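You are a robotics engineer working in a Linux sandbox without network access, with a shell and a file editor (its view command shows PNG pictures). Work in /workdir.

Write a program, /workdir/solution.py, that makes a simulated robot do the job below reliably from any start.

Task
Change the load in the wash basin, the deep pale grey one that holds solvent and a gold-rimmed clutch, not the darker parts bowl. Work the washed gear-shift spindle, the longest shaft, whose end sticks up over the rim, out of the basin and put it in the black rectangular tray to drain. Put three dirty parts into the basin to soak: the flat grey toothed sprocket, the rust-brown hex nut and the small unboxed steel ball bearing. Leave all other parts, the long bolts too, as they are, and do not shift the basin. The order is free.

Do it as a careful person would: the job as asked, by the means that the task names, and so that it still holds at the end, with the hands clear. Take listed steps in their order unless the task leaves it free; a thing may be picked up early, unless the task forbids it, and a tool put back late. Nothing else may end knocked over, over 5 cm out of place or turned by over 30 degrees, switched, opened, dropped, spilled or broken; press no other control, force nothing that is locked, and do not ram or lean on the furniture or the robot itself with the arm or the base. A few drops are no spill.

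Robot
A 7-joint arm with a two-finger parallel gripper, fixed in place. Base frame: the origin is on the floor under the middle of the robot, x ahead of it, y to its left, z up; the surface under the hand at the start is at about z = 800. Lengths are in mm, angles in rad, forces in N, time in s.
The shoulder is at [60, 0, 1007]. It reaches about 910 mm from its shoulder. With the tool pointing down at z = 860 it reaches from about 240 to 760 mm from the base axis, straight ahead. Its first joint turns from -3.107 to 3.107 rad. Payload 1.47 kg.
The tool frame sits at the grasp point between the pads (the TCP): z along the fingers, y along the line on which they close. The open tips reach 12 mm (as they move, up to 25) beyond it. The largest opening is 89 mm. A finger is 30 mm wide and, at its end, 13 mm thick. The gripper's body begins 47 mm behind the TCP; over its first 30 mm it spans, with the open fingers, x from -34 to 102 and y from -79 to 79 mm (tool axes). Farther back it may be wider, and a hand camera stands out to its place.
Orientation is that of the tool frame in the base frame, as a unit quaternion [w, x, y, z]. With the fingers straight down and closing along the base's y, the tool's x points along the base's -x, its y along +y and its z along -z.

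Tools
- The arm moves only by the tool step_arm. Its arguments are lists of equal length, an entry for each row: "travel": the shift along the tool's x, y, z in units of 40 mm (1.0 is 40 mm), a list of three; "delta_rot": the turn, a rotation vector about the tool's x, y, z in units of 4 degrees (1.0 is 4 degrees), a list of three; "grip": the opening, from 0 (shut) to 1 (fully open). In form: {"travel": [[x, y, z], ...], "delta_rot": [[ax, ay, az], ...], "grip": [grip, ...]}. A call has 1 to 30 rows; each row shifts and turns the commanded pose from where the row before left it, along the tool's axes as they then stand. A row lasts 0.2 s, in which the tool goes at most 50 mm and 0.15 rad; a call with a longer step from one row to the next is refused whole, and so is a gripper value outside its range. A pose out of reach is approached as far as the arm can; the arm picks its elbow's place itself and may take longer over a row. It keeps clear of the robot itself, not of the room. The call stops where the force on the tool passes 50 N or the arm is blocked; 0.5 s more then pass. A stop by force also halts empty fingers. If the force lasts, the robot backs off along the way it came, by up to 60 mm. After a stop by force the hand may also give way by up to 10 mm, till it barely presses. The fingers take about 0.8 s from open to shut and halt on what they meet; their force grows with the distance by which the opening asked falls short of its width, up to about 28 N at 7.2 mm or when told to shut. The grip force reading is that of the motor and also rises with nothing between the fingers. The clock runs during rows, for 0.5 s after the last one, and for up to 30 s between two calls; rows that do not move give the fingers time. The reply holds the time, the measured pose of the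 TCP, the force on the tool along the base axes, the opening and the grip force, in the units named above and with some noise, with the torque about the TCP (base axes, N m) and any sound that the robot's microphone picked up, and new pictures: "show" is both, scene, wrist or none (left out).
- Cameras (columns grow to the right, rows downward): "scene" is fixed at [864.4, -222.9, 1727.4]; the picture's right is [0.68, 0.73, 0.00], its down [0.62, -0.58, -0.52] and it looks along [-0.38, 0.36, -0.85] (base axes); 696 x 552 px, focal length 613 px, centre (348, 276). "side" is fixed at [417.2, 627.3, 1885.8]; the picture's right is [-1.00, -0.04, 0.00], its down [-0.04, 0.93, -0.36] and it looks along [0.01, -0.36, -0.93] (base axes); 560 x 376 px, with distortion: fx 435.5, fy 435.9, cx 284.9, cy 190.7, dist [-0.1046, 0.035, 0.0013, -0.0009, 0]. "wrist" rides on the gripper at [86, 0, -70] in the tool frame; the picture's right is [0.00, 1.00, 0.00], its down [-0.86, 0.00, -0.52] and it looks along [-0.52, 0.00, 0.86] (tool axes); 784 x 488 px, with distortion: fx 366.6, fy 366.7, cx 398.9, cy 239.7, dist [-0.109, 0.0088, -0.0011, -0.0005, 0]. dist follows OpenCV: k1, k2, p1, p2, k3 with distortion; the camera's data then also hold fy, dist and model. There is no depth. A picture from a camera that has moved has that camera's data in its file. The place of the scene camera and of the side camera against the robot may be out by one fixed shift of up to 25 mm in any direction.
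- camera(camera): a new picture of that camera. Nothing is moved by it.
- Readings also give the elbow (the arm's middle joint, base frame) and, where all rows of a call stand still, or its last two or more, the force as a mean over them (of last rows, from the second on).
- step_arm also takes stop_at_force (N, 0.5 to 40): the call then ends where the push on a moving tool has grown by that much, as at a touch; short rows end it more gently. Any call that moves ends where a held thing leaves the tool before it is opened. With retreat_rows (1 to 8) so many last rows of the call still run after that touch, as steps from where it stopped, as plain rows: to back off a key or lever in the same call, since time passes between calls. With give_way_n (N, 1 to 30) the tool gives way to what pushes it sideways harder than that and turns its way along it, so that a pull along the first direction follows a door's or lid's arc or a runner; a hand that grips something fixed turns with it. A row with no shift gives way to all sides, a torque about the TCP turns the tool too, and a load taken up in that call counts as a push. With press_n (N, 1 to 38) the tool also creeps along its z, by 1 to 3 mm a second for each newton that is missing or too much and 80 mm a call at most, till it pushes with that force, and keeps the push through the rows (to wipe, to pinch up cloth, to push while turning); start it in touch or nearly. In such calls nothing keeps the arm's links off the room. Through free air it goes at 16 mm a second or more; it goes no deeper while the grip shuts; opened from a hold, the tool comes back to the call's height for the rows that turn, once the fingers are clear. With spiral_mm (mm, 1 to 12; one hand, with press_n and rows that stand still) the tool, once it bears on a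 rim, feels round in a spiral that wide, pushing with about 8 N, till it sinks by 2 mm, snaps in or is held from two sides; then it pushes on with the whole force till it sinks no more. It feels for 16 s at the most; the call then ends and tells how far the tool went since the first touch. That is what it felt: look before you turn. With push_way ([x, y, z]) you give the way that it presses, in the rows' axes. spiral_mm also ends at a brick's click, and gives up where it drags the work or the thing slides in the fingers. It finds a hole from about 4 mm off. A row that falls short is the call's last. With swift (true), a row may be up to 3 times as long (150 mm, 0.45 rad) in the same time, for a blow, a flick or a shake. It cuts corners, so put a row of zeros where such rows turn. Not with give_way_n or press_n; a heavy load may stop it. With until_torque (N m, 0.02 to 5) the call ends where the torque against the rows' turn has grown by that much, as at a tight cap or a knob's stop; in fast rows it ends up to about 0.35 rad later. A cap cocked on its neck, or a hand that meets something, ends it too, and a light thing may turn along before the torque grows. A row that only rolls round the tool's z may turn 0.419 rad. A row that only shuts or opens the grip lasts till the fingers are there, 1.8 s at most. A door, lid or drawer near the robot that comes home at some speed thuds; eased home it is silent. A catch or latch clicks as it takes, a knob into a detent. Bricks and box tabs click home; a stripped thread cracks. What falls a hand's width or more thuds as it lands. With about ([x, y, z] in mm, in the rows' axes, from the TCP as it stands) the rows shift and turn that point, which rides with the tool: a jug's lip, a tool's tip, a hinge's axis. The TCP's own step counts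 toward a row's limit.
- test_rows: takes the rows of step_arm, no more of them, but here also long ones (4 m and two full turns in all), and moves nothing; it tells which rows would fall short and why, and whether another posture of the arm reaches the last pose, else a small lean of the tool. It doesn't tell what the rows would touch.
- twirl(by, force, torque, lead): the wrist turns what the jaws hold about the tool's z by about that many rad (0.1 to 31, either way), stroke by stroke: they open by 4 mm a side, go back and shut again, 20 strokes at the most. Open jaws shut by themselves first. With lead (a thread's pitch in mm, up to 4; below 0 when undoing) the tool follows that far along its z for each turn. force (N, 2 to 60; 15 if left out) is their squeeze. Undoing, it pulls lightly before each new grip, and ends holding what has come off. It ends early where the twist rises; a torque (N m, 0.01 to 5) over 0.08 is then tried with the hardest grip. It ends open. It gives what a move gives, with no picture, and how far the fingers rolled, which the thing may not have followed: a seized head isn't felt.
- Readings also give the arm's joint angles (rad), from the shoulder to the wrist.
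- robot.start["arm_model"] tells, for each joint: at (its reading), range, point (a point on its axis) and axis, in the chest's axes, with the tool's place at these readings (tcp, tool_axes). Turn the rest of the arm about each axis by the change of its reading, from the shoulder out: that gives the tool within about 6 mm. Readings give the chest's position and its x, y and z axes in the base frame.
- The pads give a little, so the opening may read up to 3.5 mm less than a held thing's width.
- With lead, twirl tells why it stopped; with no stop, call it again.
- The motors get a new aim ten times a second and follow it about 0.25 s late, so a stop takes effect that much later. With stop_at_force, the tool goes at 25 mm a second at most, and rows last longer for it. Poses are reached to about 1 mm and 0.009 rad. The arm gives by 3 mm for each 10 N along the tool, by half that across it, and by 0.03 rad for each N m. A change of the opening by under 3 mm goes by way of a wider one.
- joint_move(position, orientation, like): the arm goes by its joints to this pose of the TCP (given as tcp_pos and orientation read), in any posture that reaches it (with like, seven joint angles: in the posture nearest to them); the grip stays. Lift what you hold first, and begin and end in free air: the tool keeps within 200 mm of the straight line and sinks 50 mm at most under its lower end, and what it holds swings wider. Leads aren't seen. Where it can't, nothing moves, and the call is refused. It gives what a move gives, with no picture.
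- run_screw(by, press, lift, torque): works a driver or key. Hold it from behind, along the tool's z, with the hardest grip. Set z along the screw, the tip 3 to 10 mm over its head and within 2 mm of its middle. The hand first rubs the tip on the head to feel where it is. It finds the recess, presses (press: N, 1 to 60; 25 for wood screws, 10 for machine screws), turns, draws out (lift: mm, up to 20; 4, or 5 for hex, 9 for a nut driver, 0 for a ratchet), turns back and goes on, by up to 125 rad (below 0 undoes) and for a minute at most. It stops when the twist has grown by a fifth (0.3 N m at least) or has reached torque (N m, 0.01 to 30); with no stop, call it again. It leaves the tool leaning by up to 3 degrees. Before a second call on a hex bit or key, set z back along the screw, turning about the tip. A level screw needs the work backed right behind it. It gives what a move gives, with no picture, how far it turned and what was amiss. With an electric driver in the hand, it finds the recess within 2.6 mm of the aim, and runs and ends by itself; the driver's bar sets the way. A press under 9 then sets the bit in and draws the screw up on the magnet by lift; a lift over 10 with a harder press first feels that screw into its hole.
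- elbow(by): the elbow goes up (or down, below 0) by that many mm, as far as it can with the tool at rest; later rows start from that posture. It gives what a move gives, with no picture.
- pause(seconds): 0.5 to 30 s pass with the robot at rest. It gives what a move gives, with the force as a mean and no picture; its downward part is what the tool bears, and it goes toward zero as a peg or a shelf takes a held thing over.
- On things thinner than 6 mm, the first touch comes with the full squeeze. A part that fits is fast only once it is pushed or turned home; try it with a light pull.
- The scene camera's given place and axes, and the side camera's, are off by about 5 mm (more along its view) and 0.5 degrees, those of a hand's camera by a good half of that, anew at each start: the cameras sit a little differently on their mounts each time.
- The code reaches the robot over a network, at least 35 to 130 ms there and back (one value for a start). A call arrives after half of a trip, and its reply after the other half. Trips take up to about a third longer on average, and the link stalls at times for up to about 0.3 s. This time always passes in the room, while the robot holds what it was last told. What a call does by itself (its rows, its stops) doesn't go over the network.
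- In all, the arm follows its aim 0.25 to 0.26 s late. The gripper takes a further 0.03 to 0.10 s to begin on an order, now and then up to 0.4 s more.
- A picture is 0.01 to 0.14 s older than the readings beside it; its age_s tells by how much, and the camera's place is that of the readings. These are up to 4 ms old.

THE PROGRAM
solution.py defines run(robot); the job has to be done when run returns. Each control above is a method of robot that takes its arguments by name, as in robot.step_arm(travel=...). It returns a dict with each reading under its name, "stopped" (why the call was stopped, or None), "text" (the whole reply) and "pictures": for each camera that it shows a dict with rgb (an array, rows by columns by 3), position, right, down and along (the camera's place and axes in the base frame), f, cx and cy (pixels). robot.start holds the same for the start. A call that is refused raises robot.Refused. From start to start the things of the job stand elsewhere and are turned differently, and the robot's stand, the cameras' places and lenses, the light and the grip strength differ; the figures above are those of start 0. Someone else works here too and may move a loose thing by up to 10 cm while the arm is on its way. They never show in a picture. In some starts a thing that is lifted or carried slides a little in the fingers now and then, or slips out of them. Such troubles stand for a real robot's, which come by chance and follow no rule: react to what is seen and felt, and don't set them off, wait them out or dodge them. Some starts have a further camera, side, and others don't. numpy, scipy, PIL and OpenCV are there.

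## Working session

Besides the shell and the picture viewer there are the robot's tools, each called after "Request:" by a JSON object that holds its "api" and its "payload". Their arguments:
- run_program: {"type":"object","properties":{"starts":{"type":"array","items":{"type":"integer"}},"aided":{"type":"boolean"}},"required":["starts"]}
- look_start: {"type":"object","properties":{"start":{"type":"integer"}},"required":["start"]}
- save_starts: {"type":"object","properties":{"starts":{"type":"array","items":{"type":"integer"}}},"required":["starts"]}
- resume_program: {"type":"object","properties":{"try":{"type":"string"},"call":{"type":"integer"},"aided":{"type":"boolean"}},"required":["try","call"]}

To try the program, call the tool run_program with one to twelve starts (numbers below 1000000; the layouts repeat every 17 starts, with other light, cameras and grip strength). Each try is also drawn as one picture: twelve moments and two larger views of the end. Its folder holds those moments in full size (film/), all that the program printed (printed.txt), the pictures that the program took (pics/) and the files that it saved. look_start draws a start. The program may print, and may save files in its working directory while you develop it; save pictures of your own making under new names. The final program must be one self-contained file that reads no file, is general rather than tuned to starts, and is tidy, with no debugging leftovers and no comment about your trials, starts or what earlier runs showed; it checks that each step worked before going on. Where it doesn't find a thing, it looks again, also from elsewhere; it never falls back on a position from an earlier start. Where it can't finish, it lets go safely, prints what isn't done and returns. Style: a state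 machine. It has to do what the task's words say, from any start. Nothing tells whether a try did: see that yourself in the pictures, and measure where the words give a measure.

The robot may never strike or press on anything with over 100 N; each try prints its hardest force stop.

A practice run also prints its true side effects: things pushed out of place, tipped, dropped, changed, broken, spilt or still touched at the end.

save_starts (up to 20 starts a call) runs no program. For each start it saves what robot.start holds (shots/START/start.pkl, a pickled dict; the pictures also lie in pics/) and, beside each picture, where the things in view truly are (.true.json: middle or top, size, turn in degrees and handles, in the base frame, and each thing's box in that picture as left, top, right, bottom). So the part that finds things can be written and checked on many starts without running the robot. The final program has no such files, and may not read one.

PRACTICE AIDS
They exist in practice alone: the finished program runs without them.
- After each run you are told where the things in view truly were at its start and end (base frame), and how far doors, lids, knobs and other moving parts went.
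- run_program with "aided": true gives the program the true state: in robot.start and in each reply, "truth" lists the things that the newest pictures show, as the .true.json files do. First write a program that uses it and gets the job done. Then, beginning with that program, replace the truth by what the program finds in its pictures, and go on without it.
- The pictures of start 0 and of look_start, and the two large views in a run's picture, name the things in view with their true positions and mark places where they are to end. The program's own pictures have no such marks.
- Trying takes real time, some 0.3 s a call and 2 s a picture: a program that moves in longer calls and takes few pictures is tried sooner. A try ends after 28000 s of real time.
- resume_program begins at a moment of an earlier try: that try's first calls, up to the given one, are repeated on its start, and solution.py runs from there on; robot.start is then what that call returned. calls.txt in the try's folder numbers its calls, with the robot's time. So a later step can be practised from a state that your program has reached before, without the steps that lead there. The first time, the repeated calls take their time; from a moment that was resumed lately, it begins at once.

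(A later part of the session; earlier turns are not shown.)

```bash
cd /workdir/dev/src; sed -n 1,16p c_find.py; cat d_parts.py e_plan.py
```

```text
# ---------------------------------------------------------------- the things: shapes and finders

def cylinder_gap(points, centre, axis, radius, half_length):
    """Signed distance from points to a solid cylinder."""
    offset = points - centre
    along = offset @ axis
    out = np.sqrt(np.maximum(dot(offset, offset) - along ** 2, 0)) - radius
    over = np.abs(along) - half_length
    return np.hypot(np.maximum(out, 0), np.maximum(over, 0)) + np.minimum(np.maximum(out, over), 0)


def wall_gap(out, height, foot, top, rim_width):
    """Distance to a flaring wall with a rolled rim, in its cross-section (outward, upward)."""
    dx, dz = np.subtract(top, foot)


def polar_kernel(chart, radius):
    ticks = np.arange(-int(radius / chart.step) - 1, int(radius / chart.step) + 2) * chart.step
    x, y = np.meshgrid(ticks, ticks)
    return np.hypot(x, y), np.arctan2(y, x)


def band(distance, radius, width):
    weight = np.exp(-((distance - radius) / width) ** 2)
    return weight / weight.sum()


def filtered(layer, kernel):
    return cv2.filter2D(layer, -1, kernel.astype(np.float32))


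def rings(*radii):
    return joined(*[circle(radius, 0, 120) for radius in radii])


def sprocket_likeness(chart, view):
    """Fourteen teeth round a hub with concentric edges."""
    light = np.log(view.read(view.grey, chart.places) + 10)
    distance, angle = polar_kernel(chart, 33)
    rim = band(distance, 27.8, 1.8)
    teeth = np.hypot(filtered(light, rim * np.cos(14 * angle)), filtered(light, rim * np.sin(14 * angle)))
    fine = light - cv2.GaussianBlur(light, (0, 0), 5 / chart.step)
    teeth /= np.sqrt(filtered(fine * fine, rim).clip(0)) + 0.02
    hub = chart.match(chart.edges(view), rings(9.5, 9.5, 13.5, 22), 0.8)
    return np.minimum(1.7 * teeth, 0.8 * teeth + 0.8 * hub)


def bearing_likeness(chart, view):
    """Two bright races with a duller shield between them, and nothing concentric beyond."""
    light = np.log(view.read(view.grey, chart.places) + 10)
    distance, _ = polar_kernel(chart, 18)
    shield = filtered(light, band(distance, 11.7, 1))
    races = np.minimum(*(filtered(light, band(distance, radius, 0.8)) - shield for radius in (8.6, 14.6)))
    field = chart.edges(view)
    round_edges = np.minimum(chart.match(field, rings(7.3, 9.8), 0.8), chart.match(field, rings(13.7, 16), 0.8))
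    beyond = np.maximum(chart.match(field, rings(22), 1), 0)
    rusty = filtered(rust_layer(chart, view), band(distance, 9, 2))
    return 0.8 * round_edges - 0.3 * beyond + 0.3 * np.tanh(races / 0.06) - 0.6 * rusty


def rust_layer(chart, view):
    rgb = view.read(view.rgb, chart.places)
    red, green, blue = np.moveaxis(rgb, -1, 0) / (rgb.mean(2) + 20)
    orange = np.minimum(red - green - 0.5 * np.maximum(green - blue - 0.2, 0), 3 * (green - blue))
    return np.clip(orange / 0.15 - 0.7, 0, 1)


def nut_likeness(chart, view):
    """A rust-coloured patch of the nut's size that stands alone."""
    rust = rust_layer(chart, view)
    distance, _ = polar_kernel(chart, 28)
    bore = chart.match(chart.edges(view), rings(5.5, 5.5, 10.8), 0.6)
    patch = filtered(rust, band(distance, 7.5, 2.5))
    return patch * (0.7 + 0.4 * bore) - 2 * filtered(rust, band(distance, 24, 3))


@dataclass(frozen=True)
class Part:
    name: str
    width: float
    thickness: float
    narrowest: float
    likeness: object
    convincing: float

    def shape(self):
        """Points on the part as the finger tips hold it, in the tool frame."""
        foot = tip_reach(self.width) + 1
        return np.vstack([circle(self.width / 2, foot - back, 12)[0] for back in (0, self.thickness)])


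PARTS = (Part("sprocket", 60.0, 7.0, 50.0, sprocket_likeness, 0.52),
         Part("hex nut", 23.0, 12.0, 9.0, nut_likeness, 0.55),
         Part("ball bearing", 32.0, 9.0, 26.0, bearing_likeness, 0.62))


def sightings(part, view, centre, half, step):
    """Places where one view shows something like the part: (likeness, the middle of its top), best first."""
    chart = Chart(centre, half, step)
    steep = unit(view.eye - chart.places)[..., 2] > 0.62
    score = part.likeness(chart, view) * view.read(view.clear, chart.places) * steep
    return [(value, place) for place, value in chart.peaks(score, 30, 4)]


def part_leads(part, views, basin):
    """The likeliest places for the part outside the basin, from views over the bench."""
    seen = [found for view in views
            for found in sightings(part, view, view.eye * [1, 1, 0] + (BENCH + 13) * UP, 420, 1.0)]
    leads = []
    for score, place in sorted(seen, key=lambda found: -found[0]):
        if (score > 0.5 * part.convincing and basin.radius_of(place) > Basin.FLOOR_RADIUS
                and all(np.linalg.norm(place - lead) > 30 for lead in leads)):
            leads.append(place)
    return leads[:4]


def locate_part(part, views, near, half):
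    """The middle of the part's top and its likeness, from views that look at it from different sides."""
    chart = Chart(near, half + 50, 0.5)
    layers = [part.likeness(chart, view) * view.read(view.clear, chart.places) for view in views]
    heights = near[2] + np.arange(-4, 60, 0.5)
    best = (-1.0, near)
    for first, layer in zip(views, layers):
        inside = np.linalg.norm(chart.places - near, axis=-1) < half
        for place, _ in chart.peaks(layer * inside, 20, 2):
            line = first.eye + (place - first.eye) * ((heights - first.eye[2]) / (near[2] - first.eye[2]))[:, None]
            crossings = [view.eye + (line - view.eye) * ((near[2] - view.eye[2]) / (heights - view.eye[2]))[:, None]
                         for view in views]
            score = np.mean([chart.at(other, points[None])[0] for other, points in zip(layers, crossings)], 0)
            best = max(best, (score.max(), line[score.argmax()]), key=lambda found: found[0])
    return best


def clutter(chart, views):
    """Where something lies on the chart's surface: sharp edges that every view puts at the same place."""
    agreed = np.full(chart.places.shape[:2], np.inf)
    for view in views:
        rgb = view.read(view.rgb, chart.places)
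        light = np.sqrt(rgb.mean(2) + 10)
        sharp = 0
        for layer in (light, (rgb[..., 0] - rgb[..., 2]) / light):
            fine, coarse = (cv2.GaussianBlur(layer, (0, 0), blur / chart.step) for blur in (0.8, 2.5))
            sharp = np.maximum(sharp, np.abs(fine - coarse))
        hidden = ndimage.binary_dilation(view.read(view.clear, chart.places) < 0.99, iterations=7)
        agreed = np.minimum(agreed, np.where(hidden, np.inf, ndimage.maximum_filter(sharp, int(3 / chart.step))))
    return patches(ndimage.binary_closing((agreed > 0.16) & np.isfinite(agreed), iterations=2), 70 / chart.step ** 2)


def basin_floor(chart, views):
    """Where the basin's floor is taken; bare floor is evenly dark under the solvent."""
    brush = cv2.getStructuringElement(cv2.MORPH_ELLIPSE, (int(13 / chart.step) | 1,) * 2)
    taken = True
    for view in views:
        light = np.log(cv2.GaussianBlur(view.read(view.grey, chart.places), (0, 0), 0.7 / chart.step) + 6)
        stands_out = light - cv2.morphologyEx(light, cv2.MORPH_OPEN, brush) > 0.22
        bright = light > np.percentile(light, 12) + 1
        hidden = view.read(view.clear, chart.places) < 0.99
        taken &= cv2.morphologyEx((stands_out | bright | hidden).astype(np.uint8), cv2.MORPH_CLOSE, brush) > 0
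    return taken


# ---------------------------------------------------------------- planning

CARRY_LEVEL = BENCH + Basin.HEIGHT + 20


def short_of(limit, value):
    return np.maximum(limit - value, 0)


def bearing_of(vector):
    return np.degrees(np.arctan2(vector[..., 1], vector[..., 0]))


class Clutter:
    """The distance to low things that lie on a chart's surface."""
    HEIGHT = 14.0

    def __init__(self, chart, taken):
        self.chart, self.distance = chart, np.full(taken.shape, 50.0)
        if taken.any():
            self.distance = (ndimage.distance_transform_edt(~taken) - ndimage.distance_transform_edt(taken)) * chart.step

    def beside(self, points):
        return self.chart.at(self.distance, points, outside=50.0)

    def gap(self, points):
        height = points[..., 2] - self.chart.at(self.chart.places[..., 2], points, outside=BENCH)
        return np.maximum(self.beside(points), height - self.HEIGHT)


class Bench:
    """What is known of the work place, and the poses of the hand that suit it."""

    def __init__(self, shoulder):
        self.shoulder = shoulder
        self.basin = self.clutch = self.tray = None

    def outward(self, place):
        return bearing_of(place - self.shoulder)

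    def twist(self, place, axes):
        """How far the camera's side of the hand is turned away from outward."""
        return (bearing_of(axes[..., 0]) - self.outward(place) + 180) % 360 - 180

    def strain(self, place, axes):
        """0 where the arm takes a pose with ease; it grows with each mm or degree beyond that."""
        along = axes[..., 2]
        wrist = place - 247 * along - self.shoulder
        height = dot(wrist, along)
        aside = np.linalg.norm(wrist - height[..., None] * along, axis=-1) - 76
        from_column = np.linalg.norm((wrist + self.shoulder)[..., :2], axis=-1)
        nearest = np.clip(280 - wrist[..., 2] / 4, 228, 262)
        return (short_of(7, 649 - np.hypot(height, aside)) + short_of(nearest, from_column)
                + short_of(np.abs(self.twist(place, axes)), 125))

    def basin_gap(self, points):
        return np.minimum(self.basin.gap(points), self.clutch.gap(points))

    def gap(self, points):
        """The distance to the basin, the clutch and the tray's walls."""
        return np.minimum(self.basin_gap(points), self.tray.wall_gap(points))

    def support(self, points):
        """The height of the surface under points: the tray's floor or the bench."""
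        return np.where(self.tray.section(points)[0] < 8, self.tray.on_floor(points)[..., 2], BENCH)

    def chart(self, centre, half):
        """A chart that lies just over the surface."""
        chart = Chart(centre, half, 1.0)
        chart.places[..., 2] = self.support(chart.places) + 4
        return chart

    def vantage(self, target, ahead, left, above):
        """The hand's pose that shows a target to its camera from an offset, or from as near it as the arm likes."""
        compass = self.outward(target)
        shift, tip = (x.ravel() for x in np.meshgrid(np.arange(-200.0, 101, 10), np.arange(-14.0, 15, 2)))
        eyes = target + (ahead + shift)[:, None] * heading(compass) + left * heading(compass + 90) + above * UP
        axes = tool_axes(compass, 23 - np.degrees(np.arctan2(ahead + shift, above)) + tip)
        places = eyes - axes @ CAMERA_MOUNT
        places[:, 2] = np.maximum(places[:, 2], CARRY_LEVEL + 30)
        best = np.argmin(self.strain(places, axes) + 0.1 * np.abs(shift) + 0.1 * np.abs(tip))
        return places[best], axes[best]

    def crossing(self, start, goal, body):
        """Poses that swing a body (points in the tool frame) from over start to over goal, above all things."""
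        ends = []
        for place, axes in (start, goal):
            outward, tilt = self.outward(place), Rotation.align_vectors([axes[:, 2]], [-UP])[0]
            twist = self.twist(place, tilt.inv().as_matrix() @ axes)
            ends.append([outward, np.linalg.norm((place - self.shoulder)[:2]), place[2], outward + twist,
                         *tilt.as_rotvec(degrees=True)])
        poses = []
        for outward, radius, height, compass, *tilt in np.linspace(*ends, 5):
            axes = turned(tilt) @ tool_axes(compass, 0)
            height = max(height, CARRY_LEVEL - (body @ axes[2]).min())
            shifts = np.arange(-80.0, 41, 4)
            places = self.shoulder * [1, 1, 0] + (radius + shifts)[:, None] * heading(outward) + height * UP
            poses.append((places[np.argmin(self.strain(places, axes[None]) + 0.3 * np.abs(shifts))], axes))
        return poses

    def way_up(self, place, axes, opening, load, girth):
        """Poses that take the hand and its load (points in the tool frame) up and clear of the basin."""
        hand, path, least = hand_shape(opening), [], np.inf
        for rise in (4, 6, 9, 12, 16, 20, 20, 25, 25, 25, 25):
            before = placed(load, place, axes)[:, 2]
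            if path and before.min() - girth > CARRY_LEVEL:
                break

            def poses(rows):
                return place + rows[:, :3], turned(rows[:, 3:] / 3) @ axes

            def gaps(rows):
                return self.gap(placed(load, *poses(rows))) - girth, self.gap(placed(hand, *poses(rows))).min(1)

            def cost(rows):
                heights = placed(load, *poses(rows))[..., 2]
                of_load, of_hand = gaps(rows)
                return (0.03 * (short_of(10, of_load) ** 2).sum(1) + 0.1 * short_of(10, of_load.min(1)) ** 2
                        + 0.15 * short_of(9, of_hand) ** 2 + 2 * self.strain(*poses(rows))
                        + 3 * short_of(before.min() + rise, heights.min(1))
                        + 3 * short_of(rise / 3, (heights - before).min(1))
                        + 0.5 * (rows ** 2).sum(1) / rise)

            row, _ = minimise(cost, [0, 0, rise, 0, 0, 0], [rise / 2] * 6, 10, 70)
            least = min(least, *(gap.min() for gap in gaps(row[None])))
            place, axes = (x[0] for x in poses(row[None]))
            path.append((place, axes))
        return path, least

    def spindle_grasp(self, spindle, opening, low_things):
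        """The hand's pose round the collar or the bare shaft, and the least room on the way in."""
        hand, shaft = hand_shape(opening), spindle.axes[:, 0]
        arm = spindle.bones()[Spindle.BONES[:, 2] > 12]
        down = unit(np.cross(shaft, np.cross(shaft, UP)))
        forward = shaft * np.sign(shaft @ heading(self.outward(spindle.origin)) + 0.3)

        def poses(rows):
            along, depth, pitch, roll = rows.T
            straight_in = turned(roll[:, None] * shaft) @ down
            y = np.cross(straight_in, forward)
            z = unit(straight_in + np.tan(np.radians(pitch))[:, None] * forward)
            return spindle.origin + along[:, None] * shaft - depth[:, None] * z, np.stack([np.cross(y, z), y, z], -1)

        def room(rows):
            place, axes = poses(rows)
            points = placed(hand, place, axes)
            gaps = [self.gap(points - back * axes[:, None, :, 2]).min(1) for back in (0, 20, 50)]
            gaps.append(np.min([np.linalg.norm(points[:, :150] - bone, axis=-1) for bone in arm], 0).min(1))
            gaps.append((points[..., 2] - self.support(points)).min(1) + 7)
            if low_things:
                gaps.append(low_things.gap(points).min(1) + 5)
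            return np.min(gaps, 0)

        def cost(rows):
            along, depth, pitch, roll = rows.T
            place, axes = poses(rows)
            off_seat = np.minimum(short_of(113, along) + short_of(along, 128), short_of(np.abs(along - Spindle.COLLAR), 3))
            return (short_of(8, room(rows)) + self.strain(place, axes) + self.strain(place - 70 * axes[..., 2], axes)
                    + 0.15 * off_seat + 0.01 * np.abs(along - 113) + 0.25 * short_of(depth, 13) + short_of(12, depth)
                    + 0.03 * np.abs(pitch) + 0.01 * np.abs(roll))

        row, _ = explore(cost, [110, 12, -30, -45], [182, 20, 40, 45], 1250, 2)
        return *(x[0] for x in poses(row[None])), room(row[None])[0]

    def tray_berth(self, held, opening, low_things):
        """The hand's pose that sets the held spindle (given in the tool frame) down on bare tray floor."""
        hand, tray = hand_shape(opening), self.tray
        at_rest = np.vstack([segment((0, 0, 0), (Spindle.LENGTH, 0, 0), 8),
                             [(s, side, 0) for s in (148, 160, 170) for side in (-10, 14, 26, 38)]])

        def layout(rows):
            x, y, yaw, swing = rows.T
            level = tray.axes @ turned(yaw[:, None] * UP)
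            height = (Spindle.ARM - 3) * np.cos(np.radians(swing))
            slope = np.degrees(np.arcsin((height - 9) / Spindle.COLLAR))
            axes = level @ Rotation.from_euler("YX", np.stack([-slope, 180 + swing], -1), degrees=True).as_matrix()
            end = tray.origin + np.stack([x, y, 0 * x], -1) @ tray.axes.T - Spindle.LENGTH / 2 * level[..., 0]
            sided = level * np.stack([1 + 0 * x, np.sign(swing), 1 + 0 * x], -1)[:, None]
            tool = axes @ held.axes.T
            return placed(at_rest, end, sided), end + 11 * tray.axes[:, 2] - tool @ held.origin, tool

        def floor_cost(rows):
            prints = layout(rows)[0]
            room = np.minimum(low_things.beside(prints), -tray.section(prints)[0]) - Spindle.RADIUS
            return 2 * short_of(4, room.min(1)) + 0.3 * short_of(16, room.min(1)) + short_of(16, room).mean(1)

        def cost(rows):
            _, place, axes = layout(rows)
            points = placed(hand, place, axes)
            room = np.min([tray.wall_gap(points), tray.section(points)[1] + 3, low_things.gap(points) + 3], 0).min(1)
            swing = np.abs(rows[:, 3])
            return (floor_cost(rows) + 2 * short_of(8, room) + self.strain(place, axes)
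                    + 0.15 * short_of(55, swing) + short_of(25, swing) + short_of(swing, 75))

        tried = np.random.default_rng(0).uniform([-85, -70, 0, -1], [85, 70, 360, 1], (12000, 4))
        tried[:, 3] = 45 * np.sign(tried[:, 3])
        tried = tried[np.argsort(floor_cost(tried))[:250]]
        row, _ = min((minimise(cost, guess, [6, 6, 3, 6], 10, 70) for guess in tried[np.argsort(cost(tried))[:6]]),
                     key=lambda fit: fit[1])
        self.dbg = row, _, layout(row[None])[0]
        return tuple(x[0] for x in layout(row[None])[1:])

    def part_grasp(self, part, foot, low_things, failed):
        """The opening and the hand's pose, finger tips on the surface, round a part that stands at foot."""
        normal = self.tray.axes[:, 2] if self.support(foot) > BENCH else UP
        lean, twist = (x.ravel() for x in np.meshgrid([0, -3, 3, -6, 6, -10, 10, -15, 15, -22, 22, -30, 30], np.arange(-110, 111, 10)))
        axes = Rotation.align_vectors([normal], [UP])[0].as_matrix() @ tool_axes(self.outward(foot) + twist, lean)
        plans = []
        for play in (11, 7):
            opening = part.width + play
            hand = hand_shape(opening)
            place = foot - axes[..., 2] * tip_reach(opening) + axes[..., 0] * np.clip(0.7 * lean, -9, 9)[:, None]
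            place -= ((placed(hand, place, axes) - foot) @ normal).min(1)[:, None] * normal
            swept = np.array([(x, side * y, tip_reach(opening)) for x in range(-15, 16, 5) for side in (1, -1)
                              for y in np.linspace(part.width / 2 + 2, opening / 2 + 9, 4)])
            beside = low_things.beside(placed(swept, place, axes))
            room = np.min([self.gap(placed(hand, place - back * axes[..., 2], axes)).min(1) for back in (0, 35)], 0)
            cost = (2 * short_of(3, beside).mean(1) + 0.3 * short_of(8, beside).mean(1) + 0.5 * short_of(0, beside.min(1))
                    + 3 * short_of(2, room) + 0.4 * short_of(8, room) + self.strain(place, axes)
                    + 1.5 * np.abs(lean) / part.thickness + 8 * np.abs(axes[..., 1] @ (normal - UP))
                    + 0.004 * np.abs(twist) + 0.15 * (11 - play))
            for direction in failed:
                cost += 4 * (axes[..., 1] @ direction) ** 8
            best = np.argmin(cost)
            plans.append((cost[best], opening, place[best], axes[best]))
        return min(plans, key=lambda plan: plan[0])[1:]

    def way_off(self, part, place, axes):
        """Poses that lift a part to carrying height: on a slant where the bench ends and the arm is cramped."""
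        body = placed(np.vstack([hand_shape(part.width), part.shape()]), place, axes)
        rise = CARRY_LEVEL - body[:, 2].min()
        slant = (rise - 15) * heading(bearing_of(self.basin.origin - place))
        swept = body + 15 * UP + segment(np.zeros(3), slant + (rise - 15) * UP, 10)[:, None]
        if np.linalg.norm(place[:2]) > 320 or self.gap(swept).min() < 8:
            slant = 0
        return [(place + shift, axes) for shift in (5 * UP, 15 * UP, rise * UP + slant)]

    def landing_cost(self, part, chart, taken):
        """For each place of the basin's floor, how badly a part would lie there, or land near other things."""
        under_clutch = np.min([self.clutch.gap(chart.places + rise * UP) for rise in range(0, 70, 10)], 0) < 1
        from_wall = Basin.FLOOR_RADIUS - self.basin.radius_of(chart.places)
        loose = (taken & (from_wall > 4) & ~ndimage.binary_dilation(under_clutch, iterations=6)).astype(np.float32)
        distance, _ = polar_kernel(chart, part.width / 2 + 25)
        beneath, round_about = distance < part.width / 2 + 3, np.exp(-short_of(distance, part.width / 2) / 10)
        return (45 * filtered(np.maximum(loose, under_clutch), beneath / beneath.sum())
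                + 12 * filtered(loose, round_about / round_about.sum())
                + short_of(part.width / 2 - 1, from_wall))

    def relief(self, chart):
        """How low a point may come over each place of a chart and still keep clear of basin and clutch."""
        levels = np.arange(0, 125, 1.5)
        gaps = np.array([self.basin_gap(chart.places + level * UP) for level in levels])
        return [BENCH + 1 + ((gaps < margin) * levels[:, None, None]).max(0) for margin in (0.5, 3, 5)]

    def soaking_path(self, part, chart, taken, opening):
        """The poses that lower a held part as near as can be to bare floor of the basin."""
        depth = tip_reach(part.width) + 1
        body = np.vstack([hand_shape(opening), part.shape()])
        body = body[body[:, 2] > -100]
        landing = self.landing_cost(part, chart, taken)
        around = Chart(self.basin.origin, 135, 1.5)
        reliefs = self.relief(around)
        upright = tool_axes(self.outward(self.basin.origin), 0)

        def poses(rows, relief):
            axes = turned(rows[:, 2:] * [1, 1, 0]) @ turned(rows[:, 4:] * UP) @ upright
            place = self.basin.origin + np.insert(rows[:, :2], 2, 0, axis=1) - depth * axes[..., 2]
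            points = placed(body, place, axes)
            rise = (np.maximum(around.at(relief, points), BENCH + lowest) - points[..., 2]).max(1)
            return place + rise[:, None] * UP, axes

        def cost_over(relief):
            def cost(rows):
                place, axes = poses(rows, relief)
                foot = place + depth * axes[..., 2]
                return (chart.at(landing, foot[None], 50.0)[0] + 0.12 * (foot[:, 2] - BENCH) + self.strain(place, axes)
                        + 0.002 * dot(rows[:, 2:4], rows[:, 2:4]) + 0.003 * np.abs(rows[:, 4]))
            return cost

        for lowest in (12, 45, 70, 110):
            fits = []
            for (spot, _), first in itertools.product(chart.peaks(-landing, 25, 3), (0, 2)):
                middle, span = np.r_[(spot - self.basin.origin)[:2], 0, -20, 0], np.array([12, 12, 35, 30, 100])
                row, misfit = explore(cost_over(reliefs[first]), middle - span, middle + span, 4000, 2)
                for relief in reliefs[first + 1:]:
                    row, misfit = minimise(cost_over(relief), row, [3, 3, 3, 3, 5], 10)
                fits.append((misfit, row))
            _, row = min(fits, key=lambda fit: fit[0])
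            release = tuple(x[0] for x in poses(row[None], reliefs[-1]))
            path, room = self.way_up(*release, opening, part.shape(), 0)
            self.dbg = release[0]+depth*release[1][:,2]-self.basin.origin, row[2:], round(_,1), round(room,1), [round(f[0],1) for f in fits]
            if room > 2:
                break
        return path[::-1] + [release]
```

```bash
cd /workdir/dev/src; cat f_arm.py g_job.py
```

```text
# ---------------------------------------------------------------- the arm

class Hindered(Exception):
    """A move that should have been free did not reach its end."""


class Slipped(Exception):
    """The held thing has left the fingers."""


class Arm:
    """Moves, grips and looks, in the base frame. A pose is a place and a matrix of axes."""

    def __init__(self, robot):
        self.robot, self.reading = robot, robot.start
        self.aim = self.pose
        self.asked_opening = FULL_OPENING
        self.holding = False
        self.camera_offset = np.zeros(3)

    @property
    def pose(self):
        w, x, y, z = self.reading["orientation"]
        return np.array(self.reading["tcp_pos"], float), Rotation.from_quat([x, y, z, w]).as_matrix()

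    @property
    def opening(self):
        return self.reading["opening"]

    @property
    def joints(self):
        return self.reading["joint angles"]

    @property
    def stopped(self):
        return self.reading["stopped"] or ""

    def check_hold(self):
        if self.holding and (self.opening < 3 or "left the tool" in self.stopped):
            self.holding = False
            raise Slipped

    def step(self, poses, **options):
        """One call with a row for each pose. The aim follows the robot's commanded pose."""
        rows = list(zip([self.aim] + poses, poses))
        self.reading = self.robot.step_arm(
            travel=[((goal - place) @ axes / 40).tolist() for (place, axes), (goal, _) in rows],
            delta_rot=[(turn_between(axes, goal) / 4).tolist() for (_, axes), (_, goal) in rows],
            grip=[self.asked_opening / FULL_OPENING] * len(rows), **options)
        if self.stopped or "out of reach" in self.reading["text"]:
            way = [pose for start, goal in rows for pose in between(start, goal, 12)]
            nearest = min(way, key=lambda pose: np.linalg.norm(pose[0] - self.pose[0]))
            self.aim = nearest if "as was asked" in self.stopped else self.pose
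        else:
            self.aim = poses[-1]
        self.check_hold()

    def follow(self, poses, pace=35.0, guard=None):
        """Goes through poses by pace mm a row. With a guard (N), tells whether a touch ended the move."""
        way = []
        for start, goal in zip([self.aim] + poses, poses):
            length, turn = np.linalg.norm(goal[0] - start[0]), np.linalg.norm(turn_between(start[1], goal[1]))
            way += between(start, goal, int(max(length / pace, turn / min(7, pace / 3))) + 1)
        for first in range(0, len(way), 30):
            self.step(way[first:first + 30], **({"stop_at_force": guard} if guard else {}))
            if guard and "force" in self.stopped:
                return True
            if self.stopped or "out of reach" in self.reading["text"]:
                raise Hindered
        return False

    def shift(self, by, pace=35.0, guard=None):
        place, axes = self.aim
        return self.follow([(place + by, axes)], pace, guard)

    def roll_back(self):
        """Turns the last joint to the middle of its range."""
        place, axes = self.aim
        self.follow([(place, axes @ turned([0, 0, -np.degrees(self.joints[6])]))])

    def settle(self, pose, rolls=None):
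        """Takes up a pose in free air exactly, in a posture like the present one or with the given rolling joints."""
        x, y, z, w = Rotation.from_matrix(pose[1]).as_quat().tolist()
        like = list(self.joints)
        if rolls is not None:
            like[::2] = np.radians(rolls).tolist()
        try:
            self.reading = self.robot.joint_move(position=pose[0].tolist(), orientation=[w, x, y, z], like=like)
        except self.robot.Refused:
            return
        self.aim = self.pose if self.stopped else pose
        self.check_hold()

    def open(self, opening):
        self.asked_opening, self.holding = opening, False
        self.step([self.aim])

    def shut(self):
        self.open(0.0)
        self.holding = self.opening > 3

    def shot(self):
        return self.robot.camera(camera="wrist")["pictures"]["wrist"], *self.pose

    def look(self):
        return wrist_view(*self.shot(), self.opening, self.camera_offset)


# ---------------------------------------------------------------- the job

SPINDLE = "spindle"
ATTEMPTS = 7
NOTHING = np.zeros((0, 3))
BASIN_EYES = np.array([(-45, 85, 300), (-60, -10, 310), (-10, -90, 300)])
TRAY_EYES = np.array([(-60, 70, 360), (60, 0, 360), (-60, -70, 360)])
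PART_EYES = np.array([(70, 50, 230), (70, -50, 230)])


class State(Enum):
    SURVEY = auto()
    FIND_TRAY = auto()
    FIND_BASIN = auto()
    CHOOSE = auto()
    FIND_SPINDLE = auto()
    GRASP_SPINDLE = auto()
    LIFT_SPINDLE = auto()
    LAY_SPINDLE = auto()
    CHECK_SPINDLE = auto()
    SEARCH_SPINDLE = auto()
    FIND_PART = auto()
    GRASP_PART = auto()
    CARRY_PART = auto()
    RELEASE_PART = auto()
    CHECK_PART = auto()
    SEARCH_PART = auto()
    RECOVER = auto()
    GIVE_UP = auto()
    FINISH = auto()
    END = auto()


class Job:
    """The state machine. Each state is the method of its name, which returns the next state."""

    def __init__(self, robot):
        self.arm = Arm(robot)
        self.bench = Bench(np.add(robot.start["chest position"], robot.start["arm_model"]["point"][1]))
        self.waiting, self.done = [SPINDLE, *PARTS], []
        self.visits, self.surveys = Counter(), 0
        self.overviews, self.leads = [], []
        self.basins = self.trays = self.basin_views = self.tray_views = None
        self.near = self.spindle = self.top = self.things = None
        self.failed_grips, self.unmoved = [], False
        self.held = self.way_in = self.way_on = self.berth = None

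    def run(self):
        state = State.SURVEY
        while state is not State.END:
            self.visits[state] += 1
            if self.visits[state] > ATTEMPTS:
                state = State.GIVE_UP
            try:
                state = getattr(self, state.name.lower())()
            except Slipped:
                state = self.after_slip()
            except (Hindered, self.arm.robot.Refused):
                state = State.END if state is State.FINISH else State.RECOVER
        for item in (SPINDLE, *PARTS):
            if item not in self.done:
                print("Not done: the spindle is not in the tray." if item is SPINDLE
                      else f"Not done: the {item.name} is not in the basin.")

    @property
    def item(self):
        return self.waiting[0]

    def next_item(self, done):
        item = self.waiting.pop(0)
        if done:
            self.done.append(item)
        self.visits.clear()
        self.failed_grips, self.near = [], None

    # ------------------------------------------------------------ shared moves

    def go(self, pose, load=NOTHING, pace=35.0):
        """Up, across and down to a pose."""
        up, *across = self.bench.crossing(self.arm.aim, pose, np.vstack([hand_shape(self.arm.opening), load]))
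        if abs(self.arm.joints[2]) > 0.6:
            self.arm.follow([up], pace)
            self.settle_upright(up)
        self.arm.follow([up, *across, pose], pace)

    def settle_upright(self, pose):
        self.arm.settle(pose, [self.bench.outward(pose[0]), 0, 0, -self.bench.twist(*pose)])

    def go_to_look(self, pose):
        self.arm.asked_opening = FULL_OPENING
        self.go(pose)
        self.settle_upright(pose)

    def look_from(self, pose):
        self.go_to_look(pose)
        return self.arm.look()

    def look_round(self, target, eyes, state, side=0.0):
        """Poses round a target, turned to a side, each with its view; they move on with each visit to a state."""
        side += (0, 25, -25)[(self.visits[state] - 1) % 3]
        poses = [self.bench.vantage(target, *eye) for eye in eyes @ turned(side * UP).T]
        return [(pose, self.look_from(pose)) for pose in poses]

    def look_again(self, seen):
        return [(pose, self.look_from(pose)) for pose, _ in seen]

    def changes_near(self, place):
        """The survey's nearest views taken anew, showing only what has changed."""
        nearest = sorted(self.overviews, key=lambda seen: np.linalg.norm((seen[1].eye - place)[:2]))
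        return [self.look_from(pose).where_changed(earlier) for pose, earlier in nearest[:4]]

    def measure_tray(self):
        """Takes the tray's views anew and fits it to them, since it rocks with its load."""
        self.tray_views = self.look_again(self.tray_views)
        tray, score = self.bench.tray.refit(views_of(self.tray_views))
        if score > 0.3:
            self.bench.tray = tray

    def hover(self, pose, opening):
        """Brings the fingers in line with a grasp, and gives the view from there."""
        place, axes = pose
        self.way_in = [(place - 70 * axes[:, 2], axes), pose]
        self.arm.asked_opening = opening
        self.go(self.way_in[0])
        self.arm.settle(self.way_in[0])
        return self.arm.look()

    def back_off(self, opening):
        """Lets go, and draws the fingers back and up."""
        self.arm.open(opening)
        self.arm.shift(20 * UP - 40 * self.arm.aim[1][:, 2], 10)

    def put_back(self):
        """Sets what is held down where it was picked up."""
        arm = self.arm
        if np.linalg.norm((arm.aim[0] - self.way_in[-1][0])[:2]) > 60:
            self.go(self.way_in[0], self.held.bones() if self.item is SPINDLE else NOTHING, 20)
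        arm.follow([pose for pose in self.way_in[:-1] if pose[0][2] < arm.aim[0][2]] + self.way_in[-1:], 4, guard=4)
        self.back_off(min(arm.opening + 12, FULL_OPENING))

    # ------------------------------------------------------------ getting to know the bench

    def survey(self):
        """Looks over the whole bench, from other places each time."""
        bench, turn = self.bench, (0, 14, -14)[self.surveys % 3]
        self.surveys += 1
        poses = [bench.vantage(bench.shoulder * [1, 1, 0] + radius * heading(compass + turn) + BENCH * UP, ahead, 0, above)
                 for radius, ahead, above, compasses in ((380, 20, 430, (-40, 0, 40)), (750, -65, 480, (28, 0, -28)))
                 for compass in compasses]
        if not self.overviews:
            self.arm.roll_back()
        shots = []
        for pose in poses:
            self.go_to_look(pose)
            shots.append(self.arm.shot())
        self.arm.camera_offset = camera_offset(shots)
        views = [wrist_view(*shot, FULL_OPENING, self.arm.camera_offset) for shot in shots]
        self.overviews = list(zip(poses, views))
        self.basins, self.trays = basin_candidates(views)[:3], tray_candidates(views)
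        return State.FIND_TRAY

    def find_tray(self):
        for guess in self.trays:
            self.tray_views = self.look_round(guess.origin, TRAY_EYES, State.FIND_TRAY)
            tray, score = guess.refit(views_of(self.tray_views), 4)
            if score > 0.3:
                self.bench.tray = tray
                return State.FIND_BASIN
        return State.SURVEY

    def find_basin(self):
        for guess in self.basins:
            self.basin_views = self.look_round(guess.origin, BASIN_EYES, State.FIND_BASIN)
            basin, score = guess.refit(views_of(self.basin_views))
            clutch = find_clutch(views_of(self.basin_views), basin) if score > 0.2 else None
            if clutch:
                self.bench.basin, self.bench.clutch, self.basins = basin, clutch, [basin]
                return State.CHOOSE
        return State.SURVEY

    def choose(self):
        """Takes up the first thing that is still to do."""
        if not self.waiting:
            return State.FINISH
        if self.bench.clutch is None:
            return State.SURVEY
        if self.item is SPINDLE:
            return State.FIND_SPINDLE
        self.leads = part_leads(self.item, views_of(self.overviews + self.tray_views), self.bench.basin)
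        return State.FIND_PART

    # ------------------------------------------------------------ the spindle

    def find_spindle(self):
        bench = self.bench
        if self.near is None:
            self.near, views = bench.basin.origin, views_of(self.basin_views)
        else:
            self.near = self.near * [1, 1, 0] + BENCH * UP
            views = views_of(self.look_round(self.near, BASIN_EYES, State.FIND_SPINDLE))
            if bench.basin.radius_of(self.near) < Basin.RIM:
                bench.clutch = find_clutch(views, bench.basin) or bench.clutch
        spindle = find_spindle([view.without(*bench.tray.walls()) for view in views], self.near, 130)
        if spindle is None:
            return State.SEARCH_SPINDLE
        if bench.tray.holds(spindle.bones()):
            self.next_item(done=True)
            return State.FIND_BASIN
        chart = bench.chart(spindle.point(Spindle.COLLAR), 120)
        self.spindle, self.things = spindle, Clutter(chart, clutter(chart, views) & (spindle.gap(chart.places) > 8))
        return State.GRASP_SPINDLE

    def grasp_spindle(self):
        arm, bench, spindle = self.arm, self.bench, self.spindle
        place, axes, room = bench.spindle_grasp(spindle, 30, self.things)
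        if room < 1:
            return State.FIND_SPINDLE
        self.held = Spindle((spindle.origin - place) @ axes, axes.T @ spindle.axes)
        self.way_on, _ = bench.way_up(place, axes, 17, self.held.bones(), Spindle.RADIUS + 1)
        chart = bench.chart(bench.tray.origin, 200)
        self.berth = bench.tray_berth(self.held, 34, Clutter(chart, clutter(chart, views_of(self.tray_views))))
        if not spindle.shown_by(self.hover((place, axes), 30)):
            return State.FIND_SPINDLE
        if arm.follow(self.way_in[1:], 4, guard=4):
            arm.shift(-1.5 * axes[:, 2], 2)
        if np.linalg.norm(arm.pose[0] - place) < 6:
            arm.shut()
            if 9 < arm.opening < 21:
                self.way_in = self.way_on[::-1] + [arm.aim]
                return State.LIFT_SPINDLE
            arm.open(30)
        arm.follow(self.way_in[:1], 10)
        return State.FIND_SPINDLE

    def lift_spindle(self):
        """Works the spindle out between the clutch and the wall, giving way to what it meets."""
        arm, way = self.arm, self.way_on
        for _ in range(4):
            if not arm.follow(way, 4, guard=6):
                return State.LAY_SPINDLE
            height = arm.aim[0][2]
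            aside = 3 * unit(np.multiply(arm.reading["wrist_force"], [1, 1, 0]))
            arm.shift(aside - 2 * UP, 2)
            way = [(place + aside, axes) for place, axes in way if place[2] > height] or way[-1:]
        self.put_back()
        return State.FIND_SPINDLE

    def lay_spindle(self):
        arm, (place, axes) = self.arm, self.berth
        bones = self.held.bones()
        sagging = bones @ turned([0, 25 * np.sign(self.held.axes[0, 0]), 0]).T
        arm.follow(self.bench.crossing(arm.aim, self.berth, np.vstack([bones, sagging])), 20)
        if not self.bench.tray.shown_by(arm.look()):
            self.put_back()
            return State.SURVEY
        if not arm.follow([(place + 12 * UP, axes)], 5, guard=6):
            arm.follow([(place - 25 * UP, axes)], 2.5, guard=2)
        self.near = place
        self.back_off(34)
        return State.CHECK_SPINDLE

    def check_spindle(self):
        tray = self.bench.tray
        changes = [self.look_from(pose).where_changed(earlier) for pose, earlier in self.tray_views]
        spindle = find_spindle(changes, tray.origin, 220)
        if spindle is None:
            return State.FIND_SPINDLE
        if not tray.holds(spindle.bones()):
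            self.near = spindle.point(Spindle.LENGTH / 2)
            return State.FIND_SPINDLE
        self.next_item(done=True)
        return State.FIND_BASIN

    def search_spindle(self):
        """Looks for the spindle wherever the bench has changed, and else in the basin."""
        spindle = find_spindle(self.changes_near(self.near), self.near, 350)
        self.near = self.bench.basin.origin if spindle is None else spindle.point(Spindle.LENGTH / 2)
        return State.FIND_SPINDLE

    # ------------------------------------------------------------ the dirty parts

    def find_part(self):
        """Looks closely at each place where the part may lie, from the side away from the basin if that is near."""
        part, bench = self.item, self.bench
        while self.leads:
            lead = self.leads.pop(0)
            if bench.support(lead) > BENCH:
                self.measure_tray()
            near = lead * [1, 1, 0] + (bench.support(lead) + part.thickness) * UP
            shaded = bench.basin.radius_of(near) < 190
            side = bearing_of(near - bench.basin.origin) - bench.outward(near) if shaded else 0.0
            views = views_of(self.look_round(near, PART_EYES, State.FIND_PART, side))
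            score, top = locate_part(part, views, near, 35 if self.near is None else 110)
            if score > part.convincing and bench.basin.radius_of(top) > Basin.FLOOR_RADIUS:
                self.unmoved = self.near is not None and np.linalg.norm(top - self.near) < 3
                self.top = self.near = top
                self.leads = [top]
                if np.linalg.norm((top - near)[:2]) > 35:
                    return State.FIND_PART
                chart = bench.chart(top, 75)
                beside = np.linalg.norm((chart.places - top)[..., :2], axis=-1) > part.width / 2 + 5
                self.things = Clutter(chart, clutter(chart, views) & beside)
                return State.GRASP_PART
        return State.SEARCH_PART

    def grasp_part(self):
        arm, bench, part, top = self.arm, self.bench, self.item, self.top
        foot = top * [1, 1, 0] + max(bench.support(top), top[2] - part.thickness - 8) * UP
        opening, place, axes = bench.part_grasp(part, foot, self.things, self.failed_grips)
        floor = Chart(bench.basin.origin + 10 * UP, 100, 1.0)
        self.way_on = bench.soaking_path(part, floor, basin_floor(floor, views_of(self.basin_views)), part.width + 6)
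        score, seen = sightings(part, self.hover((place, axes), opening), top, 25, 0.5)[0]
        if not self.unmoved and (score < 0.5 * part.convincing or np.linalg.norm(seen - top) > 4):
            return State.FIND_PART
        if not arm.follow([(place - 7 * axes[:, 2], axes)], 5, guard=3):
            arm.follow([(place + 6 * axes[:, 2], axes)], 1.5, guard=2.5)
        if arm.pose[0][2] - place[2] + foot[2] < top[2] - 2:
            arm.shift((tip_reach(opening) - tip_reach(part.width)) * axes[:, 2], 5)
            arm.shut()
            if part.narrowest < arm.opening < part.width + 3:
                self.way_in[-1] = arm.aim
                return State.CARRY_PART
            arm.open(opening)
        self.failed_grips.append(axes[:, 1])
        arm.follow(self.way_in[:1], 15)
        return State.FIND_PART

    def carry_part(self):
        self.arm.follow(self.bench.way_off(self.item, *self.arm.aim), 25)
        self.go(self.way_on[0], pace=25)
        self.arm.settle(self.way_on[0])
        if self.bench.basin.shown_by(self.arm.look()):
            return State.RELEASE_PART
        self.put_back()
        return State.SURVEY

    def release_part(self):
        arm, way = self.arm, self.way_on
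        if arm.follow(way[1:], 5, guard=3):
            arm.shift(3 * UP, 3)
        self.near, self.leads = arm.aim[0], []
        arm.open(self.item.width + 6)
        arm.follow([pose for pose in way[:0:-1] if pose[0][2] > self.near[2] + 2] + way[:1], 10)
        return State.CHECK_PART

    def check_part(self):
        """Whether something of the part's size is new inside the basin."""
        earlier, self.basin_views = self.basin_views, self.look_again(self.basin_views)
        chart = Chart(self.bench.basin.origin + 20 * UP, 100, 1.0)
        inside = self.bench.basin.radius_of(chart.places) < 100
        area = max((now.read(np.float32(now.change_since(then)), chart.places) * inside).sum()
                   for now, then in zip(views_of(self.basin_views), views_of(earlier)))
        log('area', area)
        if area < 0.2 * self.item.width ** 2:
            return State.FIND_PART
        self.next_item(done=True)
        return State.CHOOSE

    def search_part(self):
        """Looks for the part wherever the bench has changed, or else surveys it anew."""
        if self.near is None or self.visits[State.SEARCH_PART] % 3 == 0:
            return State.SURVEY
        self.leads = part_leads(self.item, self.changes_near(self.near), self.bench.basin)
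        return State.FIND_PART

    # ------------------------------------------------------------ setbacks and the end

    def after_slip(self):
        self.near = self.arm.pose[0]
        if self.item is SPINDLE:
            return State.SEARCH_SPINDLE
        self.leads = [self.near + np.clip(self.top - self.near, -40, 40)]
        return State.CHECK_PART if self.bench.basin.radius_of(self.near) < 200 else State.FIND_PART

    def recover(self):
        """Gets the hand free and empty after a hindered move."""
        if self.arm.holding:
            self.put_back()
        else:
            self.arm.shift(-20 * self.arm.aim[1][:, 2], 5, guard=10)
        return State.CHOOSE

    def give_up(self):
        """Sets down whatever is held and goes on to the next thing."""
        if self.bench.clutch is None:
            return State.FINISH
        self.next_item(done=False)
        if self.arm.holding:
            with contextlib.suppress(Hindered, Slipped):
                self.arm.shift((BENCH - self.arm.aim[0][2]) * UP, 4, guard=3)
            self.back_off(min(self.arm.opening + 12, FULL_OPENING))
        return State.CHOOSE

    def finish(self):
        self.go_to_look(self.bench.vantage(self.bench.shoulder * [1, 1, 0] + [400, 0, BENCH], 0, 0, 430))
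        return State.END


def views_of(seen):
    return [view for _, view in seen]


def run(robot):
    Job(robot).run()
```

```bash
cd /workdir/dev; cat sumy.py hs.py t21.py t23.py t24.py; python sumy.py 009; ls ../runs/009_start9
```

```text
import sys,re,glob,os
# one line for each run: the states passed, with the notable events
for d in sorted(glob.glob(f'/workdir/runs/{sys.argv[1]}_start*'),key=lambda d:int(d.split('start')[1])):
    out=[]; st=''
    for l in open(d+'/log.txt'):
        if re.match('[A-Z_]+ ',l) and not l.startswith('REFUSED'):
            st=l.split()[0]
            if st in('SURVEY','RECOVER','GIVE_UP','SEARCH_PART','SEARCH_SPINDLE'): out.append(st)
            elif st=='GRASP_PART': out.append('G:'+l.split()[2][:3])
            elif st=='GRASP_SPINDLE': out.append('G:spin')
            elif st=='FIND_PART': out.append('f')
        elif 'left the tool' in l: out.append('SLIP@'+st[:5]+re.search(r'\[.*?\]',l).group(0).replace(' ',''))
        elif 'passed its limit' in l: out.append('HARD@'+st)
        elif 'out of reach' in l: out.append('REACH@'+st)
        elif 'Traceback' in l: out.append('CRASH')
        elif 'was ask' in l and st in('LIFT_SPINDLE','RELEASE_PART','GRASP_SPINDLE'): out.append('touch@'+st[:7])
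        elif 'soaking_path' in l: out.append('h'+str(round(float(re.search(r'array\(\[(.*?)\]',l).group(1).split(',')[2]))))
        elif st=='RELEASE_PART' and 'mean force' in l:
            f=[float(x) for x in re.search(r'mean force: \[(.*?)\]',l).group(1).split(',')]; m=max(map(abs,f))
            if m>1.2: out.append(f'F{m:.1f}')
        if 'heard' in l: out.append('thud@'+st[:7])
    print(os.path.basename(d),' '.join(out))
import sys,glob,pickle,time,os
log=print
for f in sorted(glob.glob('/workdir/dev/src/[a-g]_*.py')): exec(compile(open(f).read(),f,'exec'))
from an1 import pose,spose
np.set_printoptions(precision=2,suppress=True,linewidth=200)
RUNS=[f'005_start{s}' for s in (1,3,4,9,11,12,13,15)]
class Data:
    def __init__(s,run):
        s.run=run; s.F=sorted(glob.glob(f'/workdir/runs/{run}/*wrist.pkl')); s.raw=[pickle.load(open(f,'rb')) for f in s.F]
        s.names=[os.path.basename(f)[:-10] for f in s.F]
        s.off=camera_offset([(r['pictures']['wrist'],*pose(l)) for r,l in s.raw[:4]])
    def view(s,i):
        r,l=s.raw[i]; v=wrist_view(r['pictures']['wrist'],*pose(l),l['opening'],s.off); v.T={t['name']:t for t in r['truth']}; v.name=s.names[i]; return v
    def views(s,key): return [s.view(i) for i,n in enumerate(s.names) if key in n]
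def draw(v,*sets,sc=1):
    im=cv2.resize(v.rgb[...,::-1].astype('u1'),None,fx=sc,fy=sc,interpolation=cv2.INTER_CUBIC)
    for P,col in zip(sets,((0,0,255),(0,255,0),(255,255,0),(255,0,255),(0,255,255))):
        for u in v.pixels(np.reshape(P,(-1,3))): cv2.circle(im,(int((u[0]+.5)*sc),int((u[1]+.5)*sc)),1,col,-1)
    return im
def sheet(ims,cols,out='/workdir/dev/a.png'):
    h=max(i.shape[0] for i in ims); w=max(i.shape[1] for i in ims); M=np.zeros((-(-len(ims)//cols)*h,cols*w,3),'u1')
    for k,i in enumerate(ims):
        if i.ndim==2: i=np.dstack([i]*3)
        M[k//cols*h:k//cols*h+i.shape[0],k%cols*w:k%cols*w+i.shape[1]]=np.clip(i,0,255)
    cv2.imwrite(out,M)
class Run:
    def __init__(s,run):
        s.run=run; s.F=sorted(glob.glob(f'/workdir/runs/{run}/[0-9][0-9][0-9]_wrist.pkl')); s.raw=[pickle.load(open(f,'rb')) for f in s.F]
        s.off=camera_offset([(r['pictures']['wrist'],*pose(l)) for r,l in s.raw[:6]])
    def view(s,i):
        r,l=s.raw[i]; v=wrist_view(r['pictures']['wrist'],*pose(l),l['opening'],s.off); v.T={t['name']:t for t in r.get('truth',[])}; v.pose=pose(l); return v
    def views(s,*I): return [s.view(i) for i in I]
from hs import *
import re
def known(run):
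    L=open(f'/workdir/runs/{run}/log.txt').read().split('\n'); R=Run(run); b=Bench(np.array([60,0,1007.]))
    R.b=b; R.L=L
    def pics(state,k=0,item=None):
        out=[];on=False
        for l in L:
            if re.match('[A-Z_]+ ',l):
                on=l.split()[0]==state and (item is None or item in l)
                if on: out.append([])
            elif on and l.strip().startswith('pic'): out[-1].append(int(l.split()[1]))
        return out[k]
    R.pics=pics
    b.tray=tray_candidates(R.views(*range(6)))[0].refit(R.views(*pics('FIND_TRAY')),4)[0]
    V=R.views(*pics('FIND_BASIN')); b.basin=basin_candidates(R.views(*range(6)))[0].refit(V)[0]; b.clutch=find_clutch(V,b.basin)
    return R
if __name__=='__main__':
  ims=[]
  for run,item,p,k in (('008_start2','bearing',2,0),('008_start9','bearing',2,0),('008_start11','bearing',2,0),('008_start12','bearing',2,0)):
    R=known(run); b=R.b; V=R.views(*R.pics('FIND_PART',k,item)[-2:]); part=PARTS[p]
    c=np.array(V[0].T[['front sprocket','rusty nut','worn ball bearing'][p]]['centre']); _,top=locate_part(part,V,c+part.thickness/2*UP,35)
    chart=b.chart(top,120); m=clutter(chart,V)&(np.linalg.norm((chart.places-top)[...,:2],axis=-1)>part.width/2+4); th=Clutter(chart,m)
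    foot=top*[1,1,0]+b.support(top)*UP; t=time.time(); op,pl,ax=b.part_grasp(part,foot,th,[])
    print(run,item,top,op,pl,ax[:,2],'tw %.0f'%b.twist(pl,ax),'room %.1f'%b.gap(placed(hand_shape(op),pl,ax)).min(),b.way_off(part,pl+15*UP,ax,th.bulky()),round(time.time()-t,1))
    im=V[0].read(V[0].rgb,chart.places)[...,::-1].copy(); m=th.bulky().taken; im[m]=im[m]*.5+[0,0,127]
    H=placed(hand_shape(op),pl,ax); 
    for q in H[H[:,2]<foot[2]+15]: cv2.circle(im,tuple((q-chart.places[0,0])[:2].round().astype(int)),1,(0,255,0),-1)
    ims.append(cv2.resize(im[::-1],None,fx=1.4,fy=1.4))
  sheet(ims,4)
from hs import *
ims=[]
for run in sys.argv[1:]:
    R=Run(run); v=R.view(len(R.F)-2); b=np.array(v.T['wash basin']['centre'])*[1,1,0]+815*UP
    c=Chart(b,125,0.55); im=v.read(v.rgb,c.places)[::-1,:,::-1]; im=255*(im/255)**0.6
    ims.append(im)
sheet(ims,3)
from t21 import *
ims=[]
for run in ('009_start3','009_start9','008_start11'):
    R=known(run); b=R.b; V=R.views(*R.pics('FIND_BASIN',1)); c=Chart(b.basin.origin+10*UP,100,1.0); taken=basin_floor(c,V)
    f=Chart(b.basin.origin+10*UP,100,0.5); im=np.min([v.read(v.rgb,f.places) for v in V],0)[...,::-1]; im=255*(im/200)**0.55
    uc=np.min([b.clutch.gap(c.places+r*UP) for r in range(0,70,10)],0)<1; low=b.clutch.gap(c.places+5*UP)<1
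    for m,col in ((taken,(0,0,255)),(uc,(0,255,0)),(low,(255,255,0))):
        cv2.drawContours(im,cv2.findContours(cv2.resize(m.astype('u1'),im.shape[:2]),cv2.RETR_LIST,cv2.CHAIN_APPROX_NONE)[0],-1,col,1)
    ims.append(im[::-1])
sheet(ims,3)
009_start2 SURVEY G:spin f G:spr h28 f G:hex h28 f G:bal h35 f f G:bal h35
009_start3 SURVEY G:spin f G:spr h36 f G:hex h39 f G:bal h38
009_start5 SURVEY G:spin f G:spr h27 f G:hex h31 f G:bal h37 SLIP@CARRY[390.9,66.9,924.2] f G:bal h37 f G:bal h37 f G:bal h37 SLIP@CARRY[849.7,163.3,947.0]
009_start6 SURVEY G:spin f G:spr h29 f G:hex h39 f G:bal h38
009_start8 SURVEY G:spin touch@LIFT_SP f G:spr h36 f G:hex h40 f G:bal h70 thud@CARRY_P SLIP@CARRY[316.8,59.6,937.5] f G:bal h70
009_start9 SURVEY G:spin f G:spr h36 f G:hex h36 f f G:hex h36 f G:hex h36 touch@RELEASE f G:bal h70 SLIP@CARRY[283.2,96.3,906.8] f G:bal h70
000_wrist.pkl
001_wrist.pkl
002_wrist.pkl
003_wrist.pkl
004_wrist.pkl
005_wrist.pkl
006_wrist.pkl
007_wrist.pkl
008_wrist.pkl
009_wrist.pkl
010_wrist.pkl
011_wrist.pkl
012_wrist.pkl
013_wrist.pkl
014_wrist.pkl
015_wrist.pkl
016_wrist.pkl
017_wrist.pkl
018_wrist.pkl
019_wrist.pkl
020_wrist.pkl
021_wrist.pkl
022_wrist.pkl
023_wrist.pkl
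024_wrist.pkl
025_wrist.pkl
026_wrist.pkl
027_wrist.pkl
028_wrist.pkl
029_wrist.pkl
030_wrist.pkl
031_wrist.pkl
032_wrist.pkl
033_wrist.pkl
034_wrist.pkl
035_wrist.pkl
036_wrist.pkl
037_wrist.pkl
038_wrist.pkl
039_wrist.pkl
040_wrist.pkl
041_wrist.pkl
042_wrist.pkl
043_wrist.pkl
044_wrist.pkl
045_wrist.pkl
046_wrist.pkl
047_wrist.pkl
048_wrist.pkl
049_wrist.pkl
050_wrist.pkl
051_wrist.pkl
052_wrist.pkl
053_wrist.pkl
054_wrist.pkl
055_wrist.pkl
056_wrist.pkl
057_wrist.pkl
058_wrist.pkl
059_wrist.pkl
060_wrist.pkl
061_wrist.pkl
062_wrist.pkl
063_wrist.pkl
064_wrist.pkl
065_wrist.pkl
066_wrist.pkl
calls.txt
film
film.png
log.txt
pics
printed.txt
solution.py
```

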